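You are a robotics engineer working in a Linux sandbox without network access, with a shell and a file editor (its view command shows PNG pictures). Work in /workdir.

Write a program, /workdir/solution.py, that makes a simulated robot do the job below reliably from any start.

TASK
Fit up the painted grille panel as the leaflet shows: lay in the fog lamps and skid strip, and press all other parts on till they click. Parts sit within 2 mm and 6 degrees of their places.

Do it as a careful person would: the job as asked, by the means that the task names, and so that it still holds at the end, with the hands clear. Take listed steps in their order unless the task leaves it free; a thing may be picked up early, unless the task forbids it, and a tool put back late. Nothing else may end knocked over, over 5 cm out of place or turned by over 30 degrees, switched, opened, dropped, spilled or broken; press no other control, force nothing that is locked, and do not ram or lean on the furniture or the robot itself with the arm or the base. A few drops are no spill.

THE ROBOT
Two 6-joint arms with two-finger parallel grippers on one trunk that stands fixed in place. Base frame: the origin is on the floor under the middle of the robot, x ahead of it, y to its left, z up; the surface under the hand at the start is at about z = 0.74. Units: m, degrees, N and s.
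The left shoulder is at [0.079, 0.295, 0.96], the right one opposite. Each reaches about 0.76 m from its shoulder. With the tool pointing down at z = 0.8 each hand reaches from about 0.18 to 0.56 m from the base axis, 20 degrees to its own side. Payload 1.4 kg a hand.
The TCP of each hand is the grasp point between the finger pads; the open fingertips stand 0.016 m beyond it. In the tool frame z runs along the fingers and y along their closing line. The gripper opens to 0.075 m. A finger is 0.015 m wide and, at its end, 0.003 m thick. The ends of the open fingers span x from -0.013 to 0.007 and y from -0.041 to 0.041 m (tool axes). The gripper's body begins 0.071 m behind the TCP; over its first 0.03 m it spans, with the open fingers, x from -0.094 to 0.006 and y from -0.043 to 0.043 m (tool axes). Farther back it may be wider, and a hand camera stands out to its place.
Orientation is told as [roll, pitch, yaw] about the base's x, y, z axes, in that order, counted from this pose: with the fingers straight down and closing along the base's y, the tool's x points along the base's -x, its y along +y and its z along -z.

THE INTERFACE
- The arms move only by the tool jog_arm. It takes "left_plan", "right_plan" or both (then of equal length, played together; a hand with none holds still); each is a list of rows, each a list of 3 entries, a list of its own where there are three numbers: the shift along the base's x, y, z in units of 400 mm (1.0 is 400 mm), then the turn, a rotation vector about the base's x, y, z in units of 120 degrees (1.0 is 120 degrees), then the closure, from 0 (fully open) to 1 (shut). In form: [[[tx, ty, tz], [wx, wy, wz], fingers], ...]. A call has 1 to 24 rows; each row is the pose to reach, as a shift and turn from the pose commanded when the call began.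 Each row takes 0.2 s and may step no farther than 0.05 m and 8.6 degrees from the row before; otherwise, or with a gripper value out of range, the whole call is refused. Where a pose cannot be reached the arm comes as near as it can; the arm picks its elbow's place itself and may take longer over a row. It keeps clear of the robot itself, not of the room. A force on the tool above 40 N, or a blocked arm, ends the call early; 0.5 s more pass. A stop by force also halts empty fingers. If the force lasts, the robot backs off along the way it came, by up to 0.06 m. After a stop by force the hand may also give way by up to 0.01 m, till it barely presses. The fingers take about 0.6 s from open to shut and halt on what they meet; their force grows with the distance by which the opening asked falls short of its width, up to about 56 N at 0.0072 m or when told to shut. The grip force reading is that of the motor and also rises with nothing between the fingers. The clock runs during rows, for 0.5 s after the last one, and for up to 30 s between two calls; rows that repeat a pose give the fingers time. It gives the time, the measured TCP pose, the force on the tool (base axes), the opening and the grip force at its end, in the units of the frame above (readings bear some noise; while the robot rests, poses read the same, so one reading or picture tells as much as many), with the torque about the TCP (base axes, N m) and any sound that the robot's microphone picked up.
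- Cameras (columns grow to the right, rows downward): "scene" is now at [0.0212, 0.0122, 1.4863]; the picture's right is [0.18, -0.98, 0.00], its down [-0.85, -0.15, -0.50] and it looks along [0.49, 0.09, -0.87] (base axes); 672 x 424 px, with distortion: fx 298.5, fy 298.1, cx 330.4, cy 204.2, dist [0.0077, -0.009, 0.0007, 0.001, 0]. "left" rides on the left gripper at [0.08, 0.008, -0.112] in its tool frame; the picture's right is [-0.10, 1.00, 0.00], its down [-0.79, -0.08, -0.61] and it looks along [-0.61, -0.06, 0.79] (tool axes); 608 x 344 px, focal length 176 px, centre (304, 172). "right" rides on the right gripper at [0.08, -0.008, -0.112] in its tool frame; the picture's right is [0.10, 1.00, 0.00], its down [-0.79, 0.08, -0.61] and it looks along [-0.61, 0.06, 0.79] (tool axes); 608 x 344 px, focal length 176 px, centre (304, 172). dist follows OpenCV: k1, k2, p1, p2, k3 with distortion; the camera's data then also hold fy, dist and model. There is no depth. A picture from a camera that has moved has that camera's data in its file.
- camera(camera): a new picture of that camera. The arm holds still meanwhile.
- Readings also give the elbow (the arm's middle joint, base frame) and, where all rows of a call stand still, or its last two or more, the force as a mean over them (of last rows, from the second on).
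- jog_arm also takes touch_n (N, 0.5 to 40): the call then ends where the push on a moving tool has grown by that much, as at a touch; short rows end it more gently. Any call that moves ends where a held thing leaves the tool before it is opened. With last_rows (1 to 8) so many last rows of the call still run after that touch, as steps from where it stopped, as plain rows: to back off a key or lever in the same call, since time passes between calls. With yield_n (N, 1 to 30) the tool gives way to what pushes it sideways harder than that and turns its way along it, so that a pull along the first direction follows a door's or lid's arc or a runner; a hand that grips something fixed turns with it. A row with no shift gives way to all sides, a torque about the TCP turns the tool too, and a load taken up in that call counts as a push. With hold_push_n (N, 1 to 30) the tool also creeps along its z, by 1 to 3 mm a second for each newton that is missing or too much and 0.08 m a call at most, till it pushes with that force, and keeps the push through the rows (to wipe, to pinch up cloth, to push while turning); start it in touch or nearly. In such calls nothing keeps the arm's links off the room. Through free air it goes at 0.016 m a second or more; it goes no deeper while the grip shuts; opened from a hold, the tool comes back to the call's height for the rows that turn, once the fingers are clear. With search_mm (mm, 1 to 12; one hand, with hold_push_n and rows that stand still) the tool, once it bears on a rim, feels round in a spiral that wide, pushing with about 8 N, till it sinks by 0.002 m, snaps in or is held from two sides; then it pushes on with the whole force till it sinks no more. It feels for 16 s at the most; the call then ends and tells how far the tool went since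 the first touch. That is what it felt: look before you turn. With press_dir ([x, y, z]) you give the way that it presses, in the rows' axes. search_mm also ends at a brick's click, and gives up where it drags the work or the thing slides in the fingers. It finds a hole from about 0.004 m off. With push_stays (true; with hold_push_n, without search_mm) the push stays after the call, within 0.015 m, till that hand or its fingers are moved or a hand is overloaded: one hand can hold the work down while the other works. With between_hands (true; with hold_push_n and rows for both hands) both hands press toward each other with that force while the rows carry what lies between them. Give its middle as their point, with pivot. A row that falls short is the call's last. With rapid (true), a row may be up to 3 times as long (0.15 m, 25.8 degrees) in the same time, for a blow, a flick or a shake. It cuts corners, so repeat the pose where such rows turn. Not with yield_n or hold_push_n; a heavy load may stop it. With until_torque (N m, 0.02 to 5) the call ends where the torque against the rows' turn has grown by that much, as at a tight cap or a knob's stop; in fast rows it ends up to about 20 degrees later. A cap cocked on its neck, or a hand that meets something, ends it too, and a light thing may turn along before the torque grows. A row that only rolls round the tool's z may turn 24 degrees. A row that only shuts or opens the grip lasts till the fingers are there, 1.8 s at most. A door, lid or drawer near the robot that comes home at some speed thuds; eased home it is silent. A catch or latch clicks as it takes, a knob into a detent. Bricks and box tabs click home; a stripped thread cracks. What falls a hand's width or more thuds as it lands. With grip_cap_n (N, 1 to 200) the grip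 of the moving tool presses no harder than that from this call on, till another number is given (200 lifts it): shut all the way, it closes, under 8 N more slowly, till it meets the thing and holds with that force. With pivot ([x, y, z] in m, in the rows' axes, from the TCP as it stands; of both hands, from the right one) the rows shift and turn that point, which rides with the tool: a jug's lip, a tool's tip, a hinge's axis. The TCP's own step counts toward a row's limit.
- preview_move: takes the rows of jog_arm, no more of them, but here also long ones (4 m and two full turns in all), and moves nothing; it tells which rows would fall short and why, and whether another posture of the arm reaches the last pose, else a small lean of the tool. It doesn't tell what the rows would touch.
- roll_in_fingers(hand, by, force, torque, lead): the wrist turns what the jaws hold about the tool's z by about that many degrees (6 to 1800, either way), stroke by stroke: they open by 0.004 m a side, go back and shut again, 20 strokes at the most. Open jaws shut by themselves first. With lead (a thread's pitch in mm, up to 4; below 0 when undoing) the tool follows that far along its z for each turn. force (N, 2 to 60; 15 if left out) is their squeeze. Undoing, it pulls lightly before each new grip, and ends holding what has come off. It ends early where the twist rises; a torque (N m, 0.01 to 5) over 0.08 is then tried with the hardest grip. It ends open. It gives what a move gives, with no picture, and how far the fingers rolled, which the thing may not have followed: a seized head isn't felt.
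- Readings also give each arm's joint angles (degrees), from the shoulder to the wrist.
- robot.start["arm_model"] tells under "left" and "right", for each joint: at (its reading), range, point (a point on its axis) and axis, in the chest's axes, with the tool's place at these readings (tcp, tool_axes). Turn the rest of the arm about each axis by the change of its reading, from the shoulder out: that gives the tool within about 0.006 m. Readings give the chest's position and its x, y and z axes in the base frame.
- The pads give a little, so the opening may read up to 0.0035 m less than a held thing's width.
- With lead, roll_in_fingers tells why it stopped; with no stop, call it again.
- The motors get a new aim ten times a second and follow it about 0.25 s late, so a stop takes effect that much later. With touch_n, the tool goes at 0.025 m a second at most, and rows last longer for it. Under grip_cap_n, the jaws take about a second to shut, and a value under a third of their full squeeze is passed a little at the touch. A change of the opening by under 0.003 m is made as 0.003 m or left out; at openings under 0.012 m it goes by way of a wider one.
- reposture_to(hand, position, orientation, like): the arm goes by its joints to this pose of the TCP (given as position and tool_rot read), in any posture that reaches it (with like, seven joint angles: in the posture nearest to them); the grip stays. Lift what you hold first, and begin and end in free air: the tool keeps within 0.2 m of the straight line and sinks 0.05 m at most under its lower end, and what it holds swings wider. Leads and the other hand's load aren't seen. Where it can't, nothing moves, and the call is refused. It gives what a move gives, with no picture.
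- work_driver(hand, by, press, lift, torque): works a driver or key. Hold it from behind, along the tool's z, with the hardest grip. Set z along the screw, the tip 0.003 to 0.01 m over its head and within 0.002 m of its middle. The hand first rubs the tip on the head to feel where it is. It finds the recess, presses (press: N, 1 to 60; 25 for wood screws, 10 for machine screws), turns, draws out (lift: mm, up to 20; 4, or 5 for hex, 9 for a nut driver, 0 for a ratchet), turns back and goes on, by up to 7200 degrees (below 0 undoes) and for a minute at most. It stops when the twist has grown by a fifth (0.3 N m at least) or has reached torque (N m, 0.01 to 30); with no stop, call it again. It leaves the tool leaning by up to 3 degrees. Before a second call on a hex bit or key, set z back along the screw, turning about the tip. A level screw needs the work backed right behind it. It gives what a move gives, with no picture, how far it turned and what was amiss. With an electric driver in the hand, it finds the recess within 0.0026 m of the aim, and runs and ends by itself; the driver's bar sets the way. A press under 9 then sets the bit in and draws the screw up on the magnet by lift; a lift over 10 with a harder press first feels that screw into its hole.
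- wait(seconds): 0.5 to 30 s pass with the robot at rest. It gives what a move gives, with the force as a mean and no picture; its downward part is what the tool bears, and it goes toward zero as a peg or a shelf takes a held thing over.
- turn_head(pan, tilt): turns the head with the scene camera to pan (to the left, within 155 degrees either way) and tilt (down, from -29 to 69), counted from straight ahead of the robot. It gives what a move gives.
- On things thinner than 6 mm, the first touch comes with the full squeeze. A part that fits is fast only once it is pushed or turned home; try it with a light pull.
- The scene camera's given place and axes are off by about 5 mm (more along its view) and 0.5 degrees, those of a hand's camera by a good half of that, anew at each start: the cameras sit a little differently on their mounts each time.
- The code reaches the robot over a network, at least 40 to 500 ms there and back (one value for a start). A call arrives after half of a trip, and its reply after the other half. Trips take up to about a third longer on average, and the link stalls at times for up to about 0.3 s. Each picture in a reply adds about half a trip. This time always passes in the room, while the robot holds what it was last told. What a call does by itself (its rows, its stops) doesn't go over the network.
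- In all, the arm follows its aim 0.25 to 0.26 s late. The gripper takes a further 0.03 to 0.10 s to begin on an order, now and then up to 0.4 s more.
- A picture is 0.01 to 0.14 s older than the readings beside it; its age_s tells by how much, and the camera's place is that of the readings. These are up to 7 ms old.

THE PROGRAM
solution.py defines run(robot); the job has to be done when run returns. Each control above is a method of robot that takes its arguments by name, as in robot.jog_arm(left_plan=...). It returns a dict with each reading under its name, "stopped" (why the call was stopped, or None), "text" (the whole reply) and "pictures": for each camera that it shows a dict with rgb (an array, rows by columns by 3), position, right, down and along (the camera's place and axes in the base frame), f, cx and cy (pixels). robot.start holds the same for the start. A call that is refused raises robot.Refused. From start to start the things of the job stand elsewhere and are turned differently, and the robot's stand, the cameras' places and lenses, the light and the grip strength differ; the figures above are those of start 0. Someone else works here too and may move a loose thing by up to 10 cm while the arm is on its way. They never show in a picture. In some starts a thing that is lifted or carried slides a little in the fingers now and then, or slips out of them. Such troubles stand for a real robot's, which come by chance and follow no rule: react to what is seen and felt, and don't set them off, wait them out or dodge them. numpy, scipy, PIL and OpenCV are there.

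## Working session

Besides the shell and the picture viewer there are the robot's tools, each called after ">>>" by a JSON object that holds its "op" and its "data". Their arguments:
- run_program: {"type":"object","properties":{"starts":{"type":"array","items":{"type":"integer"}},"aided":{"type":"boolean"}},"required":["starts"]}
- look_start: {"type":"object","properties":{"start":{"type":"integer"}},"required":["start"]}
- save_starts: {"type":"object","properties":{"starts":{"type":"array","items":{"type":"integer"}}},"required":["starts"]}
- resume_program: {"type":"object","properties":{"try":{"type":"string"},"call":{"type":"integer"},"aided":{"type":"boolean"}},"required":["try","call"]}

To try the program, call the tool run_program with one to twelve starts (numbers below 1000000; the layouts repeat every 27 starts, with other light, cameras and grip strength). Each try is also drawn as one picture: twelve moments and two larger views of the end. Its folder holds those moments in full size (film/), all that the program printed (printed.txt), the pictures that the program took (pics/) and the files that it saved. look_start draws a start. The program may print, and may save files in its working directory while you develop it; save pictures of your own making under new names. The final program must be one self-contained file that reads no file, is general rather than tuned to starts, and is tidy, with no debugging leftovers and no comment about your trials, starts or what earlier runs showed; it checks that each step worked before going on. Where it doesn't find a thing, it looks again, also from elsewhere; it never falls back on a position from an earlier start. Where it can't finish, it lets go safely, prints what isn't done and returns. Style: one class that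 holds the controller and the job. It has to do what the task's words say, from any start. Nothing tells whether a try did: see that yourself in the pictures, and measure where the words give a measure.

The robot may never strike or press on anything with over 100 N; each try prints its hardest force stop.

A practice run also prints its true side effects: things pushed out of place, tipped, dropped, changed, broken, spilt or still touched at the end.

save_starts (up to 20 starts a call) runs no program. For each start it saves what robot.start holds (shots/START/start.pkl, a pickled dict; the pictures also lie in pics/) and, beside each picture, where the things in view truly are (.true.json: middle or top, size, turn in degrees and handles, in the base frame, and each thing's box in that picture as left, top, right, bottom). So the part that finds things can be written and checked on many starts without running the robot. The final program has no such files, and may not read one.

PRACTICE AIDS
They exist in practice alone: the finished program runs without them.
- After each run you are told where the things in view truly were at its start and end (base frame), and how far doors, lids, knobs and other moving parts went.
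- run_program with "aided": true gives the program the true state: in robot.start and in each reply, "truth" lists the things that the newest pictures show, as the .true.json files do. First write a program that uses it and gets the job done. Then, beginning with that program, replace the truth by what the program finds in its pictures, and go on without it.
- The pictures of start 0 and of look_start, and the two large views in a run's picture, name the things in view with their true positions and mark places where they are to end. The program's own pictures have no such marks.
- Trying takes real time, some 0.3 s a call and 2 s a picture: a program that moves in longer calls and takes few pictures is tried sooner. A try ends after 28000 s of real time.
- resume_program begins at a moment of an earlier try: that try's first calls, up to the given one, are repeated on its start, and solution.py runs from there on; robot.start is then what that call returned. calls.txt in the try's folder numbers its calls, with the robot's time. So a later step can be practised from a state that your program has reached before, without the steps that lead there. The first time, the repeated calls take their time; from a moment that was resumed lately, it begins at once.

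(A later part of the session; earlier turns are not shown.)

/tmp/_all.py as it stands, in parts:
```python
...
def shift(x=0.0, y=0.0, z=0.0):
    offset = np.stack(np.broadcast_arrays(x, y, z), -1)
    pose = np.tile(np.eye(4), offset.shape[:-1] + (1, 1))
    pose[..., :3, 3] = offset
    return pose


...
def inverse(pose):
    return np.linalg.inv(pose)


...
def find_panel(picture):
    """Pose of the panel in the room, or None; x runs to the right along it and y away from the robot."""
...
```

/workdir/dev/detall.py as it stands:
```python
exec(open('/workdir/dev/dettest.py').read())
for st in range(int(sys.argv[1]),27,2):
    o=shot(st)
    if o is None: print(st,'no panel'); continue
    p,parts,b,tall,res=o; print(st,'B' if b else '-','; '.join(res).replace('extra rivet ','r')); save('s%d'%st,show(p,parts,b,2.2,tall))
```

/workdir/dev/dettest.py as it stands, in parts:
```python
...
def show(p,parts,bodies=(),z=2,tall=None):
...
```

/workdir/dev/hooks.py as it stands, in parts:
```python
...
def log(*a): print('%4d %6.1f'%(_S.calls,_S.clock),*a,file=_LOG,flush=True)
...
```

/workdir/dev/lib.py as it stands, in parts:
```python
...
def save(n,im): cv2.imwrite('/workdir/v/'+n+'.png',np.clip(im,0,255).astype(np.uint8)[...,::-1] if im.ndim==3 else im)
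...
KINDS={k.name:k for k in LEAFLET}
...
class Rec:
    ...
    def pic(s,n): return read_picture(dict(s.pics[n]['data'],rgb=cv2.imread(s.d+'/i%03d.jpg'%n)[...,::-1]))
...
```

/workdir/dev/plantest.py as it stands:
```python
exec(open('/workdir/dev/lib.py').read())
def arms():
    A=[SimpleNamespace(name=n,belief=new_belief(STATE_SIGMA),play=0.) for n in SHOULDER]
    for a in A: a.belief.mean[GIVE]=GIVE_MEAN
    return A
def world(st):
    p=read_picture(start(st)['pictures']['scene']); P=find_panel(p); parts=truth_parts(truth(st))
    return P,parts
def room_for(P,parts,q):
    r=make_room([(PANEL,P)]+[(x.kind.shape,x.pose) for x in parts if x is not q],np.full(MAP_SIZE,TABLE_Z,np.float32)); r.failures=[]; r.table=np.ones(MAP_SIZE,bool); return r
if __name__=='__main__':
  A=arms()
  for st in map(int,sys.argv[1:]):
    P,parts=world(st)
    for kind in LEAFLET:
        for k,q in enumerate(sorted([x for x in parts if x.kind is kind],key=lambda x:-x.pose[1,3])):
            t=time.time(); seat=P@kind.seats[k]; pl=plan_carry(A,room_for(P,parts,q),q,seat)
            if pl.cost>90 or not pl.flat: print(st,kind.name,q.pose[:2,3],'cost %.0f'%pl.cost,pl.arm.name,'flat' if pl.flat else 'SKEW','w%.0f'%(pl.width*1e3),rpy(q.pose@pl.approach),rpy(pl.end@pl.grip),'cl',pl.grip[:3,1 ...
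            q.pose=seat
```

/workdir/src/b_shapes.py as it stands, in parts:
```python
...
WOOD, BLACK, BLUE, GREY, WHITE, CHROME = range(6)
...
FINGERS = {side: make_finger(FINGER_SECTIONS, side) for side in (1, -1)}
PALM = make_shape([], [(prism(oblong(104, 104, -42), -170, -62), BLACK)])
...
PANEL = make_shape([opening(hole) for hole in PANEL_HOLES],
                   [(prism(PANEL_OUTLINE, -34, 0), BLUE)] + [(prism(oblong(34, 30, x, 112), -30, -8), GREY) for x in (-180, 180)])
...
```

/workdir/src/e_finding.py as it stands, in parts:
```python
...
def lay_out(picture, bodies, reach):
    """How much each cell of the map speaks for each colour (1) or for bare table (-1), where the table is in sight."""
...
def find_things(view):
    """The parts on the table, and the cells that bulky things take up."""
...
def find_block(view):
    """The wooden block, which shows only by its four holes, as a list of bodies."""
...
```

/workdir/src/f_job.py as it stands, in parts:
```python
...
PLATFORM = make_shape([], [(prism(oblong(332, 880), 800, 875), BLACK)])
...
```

```bash
cd /workdir && cat > dev/rd.sh <<'E'
#!/bin/sh
# usage: rd.sh runfolder  -> filtered log
grep -vE ' fit |  parts |  truth |  notice ' runs/$1/log.txt | sed -E 's/  +/ /g; s/jog_arm \{\} //; s/; the commanded pose.*//' | cut -c1-170
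E
dev/rd.sh 013_start0 | head -90
```

```text
 4 13.1 turn_head {'pan': 0, 'tilt': 60} F [0.1, 0.5, -0.5] w 0.075 
 5 13.1 SURVEY #1 {'s4': -1, 's3': 1, 'radar': 2, 'rivet': 1} block 1
 33 76.3 PLAN strip right cost 3 at [ 459. -334.5] [ 0 -16 2] -> [ 0 -16 96] w24 seat
 35 81.1 inspected #14 True true-ref [-0.8 4.4 -0. ] yaw 3 tilt 0
 48 97.3 picked #17 gap 23.0 grip [-0.9 0. -0.6 -0. -0.3 -0. ] true-ref [-0.3 5.1 -0. ] yaw 3 tilt 0
 51 105.7 #18 at [-0.7 2.7 17.4 0.2 0.3 0.3] grip [-1. -0.2 -0.5 0. -0.3 0. ] Fz -1 true-ref [-6.3 4. 18. ] yaw 96 tilt 1
 53 107.6 #19 at [-0.8 3.1 6.2 0.3 0.2 0. ] grip [-1.1 -0.2 -0.5 0. -0.4 0.1] Fz 0 true-ref [-7.3 4. 6. ] yaw 96 tilt 1
 55 110.4 #20 at [ 0.9 1.7 2.7 0. -0.3 0.1] grip [-1.1 -0. -0.5 0. -0.4 -0. ] Fz 6 true-ref [-5.3 5. 3. ] yaw 96 tilt 0
 57 113.3 #21 at [-0.3 0.3 2.8 -0.1 -0.1 -0.2] grip [-1. -0.1 -0.6 0. -0.2 0.1] Fz 8 true-ref [-4.3 5. 3. ] yaw 96 tilt 0
 59 116.1 #22 at [-3. -0.5 1.4 0.2 0.5 0. ] grip [-1. -0.1 -0.6 0. -0.1 0.1] Fz 7 true-ref [-3.3 2. 2. ] yaw 96 tilt 1
 61 118.9 #23 at [-1.6 -0.4 1.3 0. 0.4 -0.1] grip [-1. -0.1 -0.6 0. 0. 0.1] Fz 6 true-ref [-3.3 3. 2. ] yaw 96 tilt 1
 64 124.0 press ((6,),) False
 66 126.3 #24 at [-1.1 0.2 1.3 -0.1 0.4 0.1] grip [-1. -0. -0.5 0. 0.1 0.1] Fz 6 true-ref [-4.3 4. 2. ] yaw 96 tilt 1
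 69 131.5 press ((6,),) False
 71 133.8 #25 at [ 5.1 -1.9 2.7 -0.4 -0.2 -0.1] grip [-1. -0.1 -0.6 0. 0.2 0.1] Fz 5 true-ref [-2.3 10. 3. ] yaw 96 tilt 0
 74 138.9 press ((6,),) False
 76 141.4 #26 at [ 0.4 1.5 3. -0.2 -0.2 0.1] grip [-1.1 -0. -0.5 0. 0.1 0. ] Fz 7 true-ref [-5.3 5. 3. ] yaw 96 tilt 0
 78 144.3 #27 at [-3.2 -0.2 1.3 0.1 0.3 -0.1] grip [-1.1 -0. -0.5 0. 0.2 0.1] Fz 6 true-ref [-3.3 2. 2. ] yaw 96 tilt 1
 81 149.4 press ((6,),) False
 83 151.9 #28 at [ 1. -0.1 0.2 0.2 -0. 0. ] grip [-1.1 -0. -0.5 0. 0.2 0.1] Fz 4 true-ref [-4.3 6. 1. ] yaw 96 tilt 0
 86 157.0 press ((6,),) False
 86 157.0 inserted strip True
 88 160.6 DONE skid strip
 88 160.6 PLAN rivet right cost 13 at [ 376.5 -422.4] [ 0 -39 -4] -> [ 0 36 -54] w16 seat
 91 169.2 inspected #29 True 
 100 180.3 picked #32 gap 15.0 grip [-0.7 0.1 0.9 -0. -0.1 0. ] 
 103 190.9 #33 at [ 2.6 0.5 35.4 -0.1 -0.2 -0.1] grip [-0.9 0.1 0.9 -0. -0.1 0. ] Fz 1 
 105 192.8 #34 at [ 1.4 0.3 24.3 -0.3 -0.2 -0.2] grip [-0.9 0.1 0.9 -0. -0.1 -0. ] Fz -0 
 107 195.5 #35 at [ 0.1 0.5 8.7 -0.1 -0.1 0.2] grip [-1.1 0. 0.9 -0. -0.1 0. ] Fz 0 
 110 200.8 press ((6,),) False
 110 200.8 inserted rivet False
 112 204.6 push_home
 119 220.4 F [-0.1, 0.0, 18.0] w 0.0 heard: snap
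 120 223.1 press () True
 121 224.7 pushed True
 121 224.7 PLAN rivet right cost 13 at [ 291. -133.6] [ 0 -39 84] -> [ 0 36 -54] w16 seat
 123 230.8 inspected #37 True 
 134 245.0 picked #40 gap 15.0 grip [-1.6 0.1 0.4 -0. 0.2 -0. ] 
 137 252.3 #41 at [ 2.7 1. 36.6 -0. -0.2 -0.2] grip [-1.6 0.2 0.4 -0. 0.2 -0. ] Fz 0 
 139 254.3 #42 at [ 0.4 0.4 26. 0. -0.3 -0.2] grip [-1.6 0.1 0.4 -0. 0.2 -0. ] Fz -0 
 141 257.1 #43 at [-0.1 0. 8.3 -0. 0.1 0.2] grip [-1.9 0. 0.4 -0. 0.2 -0. ] Fz 1 
 144 262.2 press ((6,),) False
 144 262.2 inserted rivet False
 146 266.0 push_home
 153 280.4 F [0.7, 0.3, 22.1] w 0.0 heard: snap
 154 282.9 press () True
 155 284.6 pushed True
 155 284.6 PLAN rivet right cost 16 at [293.1 -70.7] [ 0 -47 -35] -> [ 0 28 171] w16 seat
 157 293.2 F [1.1, 1.7, 0.4] w 0.0415 right hand out of reach, approached as far as the arm can: row 9 (row 9: the arm would meet the robot's body; short by 0.025 m and 3
 157 293.2 PRINT Trying again: the right arm was held up: out of reach.
 162 307.7 turn_head {'pan': 0, 'tilt': 60} F [0.7, -0.4, -0.7] w 0.0505 
 163 307.7 SURVEY #45 {'s4': -1, 's3': 1, 's1': 1} block 1
 163 307.7 PLAN rivet right cost 16 at [293.1 -70.8] [ 0 -47 -35] -> [ 0 28 171] w16 seat
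 165 320.2 F [0.1, 1.9, -1.3] w 0.0415 right hand out of reach, approached as far as the arm can: row 17 (row 17: the arm would meet the robot's body; short by 0.038 m an
 165 320.2 PRINT Trying again: the right arm was held up: out of reach.
 170 334.6 turn_head {'pan': 0, 'tilt': 60} F [1.0, -0.1, -0.4] w 0.0505 
 171 334.6 SURVEY #46 {'s1': 1} block 1
 171 334.6 PLAN rivet right cost 16 at [293.1 -70.8] [ 0 -47 -35] -> [ 0 28 171] w16 seat
 173 346.9 F [0.8, 1.4, -0.5] w 0.0415 right hand out of reach, approached as far as the arm can: row 16 (row 16: the arm would meet the robot's body; short by 0.038 m an
 173 346.9 PRINT Trying again: the right arm was held up: out of reach.
 178 361.5 turn_head {'pan': 0, 'tilt': 60} F [-0.3, -0.5, -1.1] w 0.0505 
 179 361.5 SURVEY #47 {'s1': 1} block 1
 179 361.5 PLAN rivet right cost 14 at [ 672.8 -370.7] [ 0 -47 -52] -> [ 0 28 171] w16 seat
 182 370.9 inspected #48 True 
 192 383.5 picked #51 gap 15.1 grip [-1.4 0.1 -0.1 -0. 0.3 -0.1] 
 196 397.9 #52 at [ 2.2 -0.9 37.2 -0.7 -0.3 -0.2] grip [-1.5 0.1 -0.1 -0. 0.2 -0.1] Fz -0 
 198 399.9 #53 at [ 1.4 1. 24.8 0. 0.1 0.1] grip [-1.5 0.2 -0.1 -0. 0.2 -0. ] Fz 1 
 200 402.6 #54 at [ 0.7 0.6 7.8 -0.1 0.2 0.1] grip [-1.7 0.2 -0.1 -0. 0.3 -0. ] Fz 0 
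 205 413.5 F [-2.3, -4.4, 1.5] w 0.015 stopped in row 6 (right hand): the arm was blocked (hand on something outside)
 205 413.5 PRINT Trying again: the right arm was held up: stopped in row 6 (right hand): the arm was blocked (hand on something outside)
 210 429.8 #55 at [-344.4 458.9 -16.1 87. -39.4 106.6] grip [-1.7 0.1 -0.1 -0. 0.2 -0. ] Fz 1 
 217 444.4 turn_head {'pan': -12, 'tilt': 55} F [1.1, -1.0, -0.1] w 0.024 
 218 444.4 SURVEY #56 {'radar': 2, 'rivet': 1} block 1
 218 444.4 PLAN rivet right cost 16 at [294.6 -70.8] [ 0 -47 -35] -> [ 0 28 171] w16 seat
 220 457.3 F [1.8, 3.5, -0.6] w 0.041 right hand out of reach, approached as far as the arm can: row 17 (row 17: the arm would meet the robot's body; short by 0.038 m and
 220 457.3 PRINT Trying again: the right arm was held up: out of reach.
 225 471.7 turn_head {'pan': -12, 'tilt': 55} F [0.4, -0.1, -1.4] w 0.05 
 226 471.7 SURVEY #57 {'s1': 1} block 1
 226 471.7 PLAN rivet right cost 16 at [294.6 -70.8] [ 0 -47 -35] -> [ 0 28 171] w16 seat
 228 483.9 F [1.6, 1.7, -0.6] w 0.041 right hand out of reach, approached as far as the arm can: row 16 (row 16: the arm would meet the robot's body; short by 0.034 m and
 228 483.9 PRINT Trying again: the right arm was held up: out of reach.
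 233 498.3 turn_head {'pan': -12, 'tilt': 55} F [0.1, -0.2, 0.0] w 0.05 
 234 498.3 SURVEY #58 {'s1': 1, 'rivet': -1} block 1
 234 498.3 PLAN rivet right cost 16 at [294.6 -70.8] [ 0 -47 -35] -> [ 0 28 171] w16 seat
 236 510.7 F [-0.1, 1.1, 0.6] w 0.041 right hand out of reach, approached as far as the arm can: row 16 (row 16: the arm would meet the robot's body; short by 0.035 m and
 236 510.7 PRINT Trying again: the right arm was held up: out of reach.
 241 525.0 turn_head {'pan': -12, 'tilt': 55} F [1.4, 0.1, -1.1] w 0.05 
 242 525.0 SURVEY #59 {'radar': 2, 'rivet': 1} block 1
 242 525.0 PLAN rivet right cost 16 at [294.6 -70.8] [ 0 -47 -35] -> [ 0 28 171] w16 seat
 244 537.7 F [0.2, 0.9, -0.1] w 0.041 right hand out of reach, approached as far as the arm can: row 16 (row 16: the arm would meet the robot's body; short by 0.037 m and
```

```bash
cd /workdir
dev/rd.sh 013_start0 | grep -vE 'turn_head|PRINT' | sed -n '/GAVEUP\|DONE push/,$p' | cut -c1-150; grep 'meet the robot' runs/013_start0/log.txt | head -2 | cut -c60-400; echo; dev/rd.sh 013_start7 | grep -vE 'turn_head|PRINT|inspected|push_home|pushed|press' | sed -E 's/grip \[.*Fz/Fz/' | cut -c1-140
```

```text
 318 780.7 GAVEUP push rivet
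 318 780.7 PLAN cam right cost 18 at [ 587.7 -156.3] [ 0 38 -101] -> [ 0 -52 6] w26 seat
 320 785.9 inspected #69 True true-ref [-1.9 7.6 -0. ] yaw -16 tilt 90
 330 798.9 picked #72 gap 25.0 grip [ 0.5 0.1 -0.9 0. 0.5 0.1] true-ref [-1.7 7.6 0.2] yaw -16 tilt 90
 333 807.2 #73 at [-3. -0.1 25. -0.5 0. 0.5] grip [ 0. 0. -0.9 0. 0.6 0.1] Fz -0 true-ref [-5.1 8.3 23.5] yaw 97 tilt 0
 335 809.0 #74 at [-1.4 -0.1 14.5 -0.5 -0.3 0.2] grip [ 0.2 0.1 -0.9 0. 0.6 0.2] Fz 1 true-ref [-5.1 6.3 13.5] yaw 96 tilt 0
 337 811.7 #75 at [-0.1 2.5 10.7 0.9 -0.2 -0.4] grip [ 0.5 0.1 -0.9 0. 0.5 0.1] Fz 5 true-ref [-3.1 6.3 10.5] yaw 96 tilt 2
 339 814.4 #76 at [-0.4 0.6 2.4 0.1 0.1 -0.2] grip [ 0.5 0.1 -0.9 0. 0.5 0.1] Fz 2 true-ref [-4.1 5.3 1.5] yaw 96 tilt 1
 342 820.2 press ((6,),) False
 342 820.2 inserted cam False
 344 823.9 push_home
 353 839.5 F [0.8, 1.2, 23.8] w 0.0 heard: snap
 354 843.3 press () True
 355 844.9 pushed True
 355 844.9 DONE front camera
 359 855.2 SURVEY #78 {'s2': 1, 's1': 1} block 1
 359 855.2 END real 582 cpu 65
t hand out of reach, approached as far as the arm can: row 9 (row 9: the arm would meet the robot's body; short by 0.025 m and 3.0 degrees)
ht hand out of reach, approached as far as the arm can: row 17 (row 17: the arm would meet the robot's body; short by 0.038 m and 3.0 degrees)

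 5 13.2 SURVEY #1 {'rivet': 4} block 1
 33 80.0 PLAN strip right cost 0 at [ 460.5 -453. ] [0 0 1] -> [ 0 0 89] w24 seat
 45 98.5 picked #17 gap 23.1 grip [ 0.1 0. 0.4 -0. -0.1 -0. ] true-ref [ 2.1 -2.3 -0.1] yaw 2 tilt 0
 48 108.2 #18 at [-0.3 0.6 16.1 0.5 -0.1 0.2] Fz 0 true-ref [-2.5 -3. 16. ] yaw 90 tilt 0
 50 110.2 #19 at [-1. 1. 6.8 0.1 0.3 0. ] Fz -0 true-ref [-2.5 -3. 7. ] yaw 90 tilt 0
 52 113.2 #20 at [ 1.4 0. 1.3 -0. -0.6 0. ] Fz 5 true-ref [-2.5 -1. 2. ] yaw 90 tilt 1
 57 120.6 #21 at [-0.3 0.6 0.1 -0. -0.1 0. ] Fz 4 true-ref [-2.5 -3. -0. ] yaw 90 tilt 0
 60 125.9 inserted strip True
 62 129.7 DONE skid strip
 62 129.7 PLAN rivet right cost 13 at [ 525.9 -360.4] [ 0 -39 59] -> [ 0 36 149] w16 seat
 73 149.1 picked #25 gap 14.5 grip [-0.1 0.1 0.3 0. -0.1 0. ] 
 76 156.6 #26 at [ 0. 2.3 31.7 0.8 -0.5 -0.1] Fz 0 
 78 158.5 #27 at [ 0.2 0.2 24.7 0.1 -0.4 0. ] Fz 0 
 80 161.4 #28 at [ 0.4 0.6 7.7 0.3 -0.3 -0. ] Fz -0 
 83 167.0 inserted rivet False
 91 181.6 F [-1.2, -1.2, 22.3] w 0.0 heard: snap
 93 185.9 PLAN rivet right cost 13 at [ 404.7 -345.1] [ 0 35 -82] -> [ 0 -40 -31] w16 seat
 109 216.7 picked #33 gap 14.5 grip [ 0.4 0. 0.1 0.2 -0.5 -0.3] 
 112 223.8 #34 at [ 0.4 0.4 34.6 -0.2 0. 0. ] Fz 1 
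 114 226.0 #35 at [-0. 0.4 24.4 -0.3 -0. -0. ] Fz 1 
 116 229.0 #36 at [-0.1 0.5 8.8 -0.2 -0. -0. ] Fz 0 
 119 234.4 inserted rivet False
 128 254.4 F [-1.2, -1.8, 21.8] w 0.0 heard: snap
 130 258.5 PLAN rivet right cost 16 at [ 595.1 -380. ] [ 0 -47 58] -> [ 0 28 149] w16 seat
 144 281.0 picked #41 gap 14.5 grip [-0.2 0.2 -0.2 -0. 0.2 0. ] 
 147 288.3 #42 at [ 1.9 2.7 35.8 0.7 -0.5 0.3] Fz 1 
 149 290.4 #43 at [ 1.3 0.1 24.5 0.3 -0.3 0.3] Fz 0 
 151 293.4 #44 at [ 1. -0. 7.5 0.4 -0.2 0.2] Fz 1 
 159 309.1 #45 at [-0.6 0.3 7. 0.1 -0. 0.1] Fz 0 
 167 324.8 #46 at [-0.6 -0.2 7.8 0.1 -0.3 -0.2] Fz 1 
 175 340.6 #47 at [ 0. 0.7 7.8 0. 0. -0.1] Fz 1 
 183 356.2 #48 at [-0.9 0.4 7.5 0.3 0.1 0. ] Fz -1 
 191 372.5 #49 at [-0.5 -0.2 8.4 0.5 0.3 -0.3] Fz 1 
 199 388.2 #50 at [-0.1 0.4 9.9 0.4 0.4 0.1] Fz 0 
 207 404.0 #51 at [-2. -4. 17.2 -0.1 1.2 0.1] Fz 2 
 209 407.4 #52 at [-0.5 0.3 14.5 -0.1 1. -0.1] Fz 2 
 217 423.4 #53 at [-0.9 0.4 13.5 -0. 1. 0.1] Fz 2 
 225 439.4 #54 at [ 2.7 -1.1 17.2 0.2 1. 0.2] Fz 5 
 227 442.6 #55 at [-0.2 3.1 17.3 0.1 0.7 -0.1] Fz 6 
 235 458.8 #56 at [-1.1 -1.7 17.1 -0.1 0.7 0.2] Fz 6 
 237 462.0 #57 at [ 0.6 0.6 17.1 0.1 0.9 -0.3] Fz 5 
 239 465.2 #58 at [-0.6 2.1 17.2 0.4 0.9 -0.2] Fz 6 
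 241 468.3 #59 at [-1.6 0.8 8.1 0.6 0.5 -0.2] Fz 0 
 249 483.9 #60 at [ 2.3 -0.9 17.4 0. 0.9 0.2] Fz 4 
 251 487.0 #61 at [-1.4 0.1 13. 0.1 0.8 0.3] Fz 2 
 259 503.0 #62 at [ 0.9 -2.2 17.3 -0. 1. -0.1] Fz 4 
 261 506.1 #63 at [ 0.1 1.9 17.2 0.3 1.1 0.1] Fz 6 
 263 509.3 #64 at [-1.3 -1.7 17.1 0.3 0.6 -0.1] Fz 6 
 265 512.3 #65 at [ 0.5 2.7 17.5 0.7 1.4 -0.1] Fz 6 
 267 515.6 #66 at [-0.8 -0.5 17.1 -0.1 0.9 0.1] Fz 8 
 269 518.7 #67 at [-0.9 -0.6 17.3 0.4 1. -0.3] Fz 5 
 272 525.1 F [0.2, 1.2, 0.6] w 0.0147 stopped in row 6 (right hand): the force on the tool passed its limit at 40 N (the readings are from a
 276 534.2 #68 at [-322. 108.4 -3. -57. -59.6 -73.3] Fz -0 
 284 551.6 SURVEY #69 {'rivet': 2} block 1
 284 551.6 PLAN rivet right cost 116 at [ 417.5 -237.6] [ 0 -39 -22] -> [ 0 36 149] w16 seat
 293 581.0 SURVEY #71 {'rivet': 2} block 1
 293 581.0 PLAN rivet right cost 116 at [ 416.1 -237.5] [ 0 -39 -22] -> [ 0 36 149] w16 seat
 296 596.4 PLAN rivet right cost 119 at [ 380.3 -240. ] [ 0 19 20] -> [ 0 -56 -31] w16 seat
 298 607.5 PLAN rivet right cost 116 at [ 273.3 -223. ] [ 0 -31 107] -> [ 0 44 149] w16 seat
 306 635.9 SURVEY #75 {'rivet': 1} block 1
 306 635.9 PLAN rivet right cost 116 at [ 417.6 -237.3] [ 0 -39 -21] -> [ 0 36 149] w16 seat
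 309 651.4 PLAN rivet right cost 119 at [ 378.8 -240. ] [ 0 19 20] -> [ 0 -56 -31] w16 seat
 321 682.6 SURVEY #79 {'rivet': 1} block 1
 321 682.6 PLAN rivet right cost 13 at [ 604.4 -313.8] [ 0 -39 49] -> [ 0 36 149] w16 seat
 336 709.2 picked #83 gap 14.5 grip [-2.2 0. -0.3 -0. -0. -0. ] 
 339 715.6 #84 at [ 0.6 0.9 35.1 0.2 -0.2 0.1] Fz 1 
 341 717.7 #85 at [ 0.4 1.4 23.3 0.4 -0.1 0. ] Fz 0 
 343 720.7 #86 at [0.3 0.3 6.5 0.1 0.1 0. ] Fz 0 
 346 726.5 inserted rivet False
 355 745.0 F [-2.2, -0.5, 20.9] w 0.0 heard: snap
 357 748.6 PLAN rivet right cost 22 at [ 601. -381.4] [ 0 35 -121] -> [ 0 -40 -1] w16 seat
 373 773.2 picked #91 gap 14.5 grip [ 0.5 0.1 0. -0.2 -0.7 0.3] 
 377 785.4 #92 at [ 0.4 -0.1 36.5 0. 0.2 0.1] Fz 1 
 379 787.6 #93 at [ 0.5 -0. 24.3 -0. 0. 0. ] Fz 0 
 381 790.6 #94 at [ 0.3 0.1 7.3 -0.1 0.1 0.1] Fz -1 
 384 796.3 inserted rivet False
 395 815.5 F [-1.0, -2.5, 19.4] w 0.0 heard: snap
 397 820.0 DONE push rivet
 397 820.0 PLAN cam right cost 57 at [622. -63.5] [ 0 -36 15] -> [ 0 -36 -16] w27 STOP [ 379.8 -340.6]
 409 838.1 picked #99 gap 25.5 grip [-0.9 -0.7 -0.2 -0.4 -0.4 -0.4] true-ref [-2.2 -0.2 -0.5] yaw 13 tilt 90
 412 845.7 #100 at [-4.4 17.2 -2.3 -0.1 0.6 -0.6] Fz 0 true-ref [-4.1 2.6 18. ] yaw -16 tilt 90
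 416 853.6 PLAN cam right cost 18 at [ 384.8 -340.3] [ 0 38 -106] -> [ 0 -52 -1] w26 seat
 430 875.9 picked #104 gap 25.0 grip [ 0.1 0. -0. 0. 0.9 -0. ] true-ref [ 1.4 -2. -0.2] yaw -16 tilt 90
 433 883.5 #105 at [-0.1 -0.2 25.2 -0.2 -0.2 0.2] Fz 2 true-ref [-1.5 -2.4 24.5] yaw 90 tilt 1
 435 885.4 #106 at [ 0.6 -0.7 14. -0.1 -0.3 0.2] Fz 0 true-ref [-2.5 -2.4 13.5] yaw 90 tilt 1
 437 888.4 #107 at [-0.4 -0.5 2.4 0.1 -0.2 0.1] Fz 3 true-ref [-2.5 -1.4 1.5] yaw 90 tilt 1
 440 894.3 inserted cam False
 449 913.2 F [0.3, -0.3, 19.4] w 0.0 heard: snap
 451 917.7 DONE front camera
 455 928.0 SURVEY #109 {'rivet': 4} block 1
 455 928.0 END real 908 cpu 77
```

```bash
cd /workdir && cat >> dev/dettest.py <<'E'
def resurvey(R,e):
    p=R.pic(e['n']); fitted=[(KINDS[n].shape,T) for n,T,f,_ in e['parts'] if f]
    if e['what']=='survey':
        P=find_panel(p); p.pose=e['panel']@inverse(P)@p.pose; v=lay_out(p,[(PANEL,e['panel'])]+fitted,1.4)
    else:
        p.pose=e['pose']; v=lay_out(p,[(PANEL,e['panel']),(PLATFORM,shift()),(PALM,e['tool'])]+[(FINGERS[s],e['tool']@shift(y=s*e['gap']/2)) for s in FINGERS]+fitted,.3)
    return p,v
def events(R,what): return [e for e in R.R if e['what']==what]
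E
cat > /tmp/a.py <<'E'
exec(open('/workdir/dev/dettest.py').read())
ims=[]
for r in ('013_start0','013_start7'):
    R=Rec(r); p,v=resurvey(R,events(R,'survey')[0]); parts,tall=find_things(v)
    sl=(slice(440,110,-1),slice(980,240,-1))
    ims.append(show(p,parts,find_block(v),3.2,tall)[470:930,330:330+1480]); ims.append(np.hstack([np.dstack([128+127*v.evidence[CHROME][sl]]*3),128+127*np.dstack([v.evidence[k][sl] for k in (WHITE,BLACK,BLUE)])])[80:])
save('a',np.vstack(ims))
E
rm -f v/*.png; timeout 100 python3 /tmp/a.py
```

```text
(no output)
```

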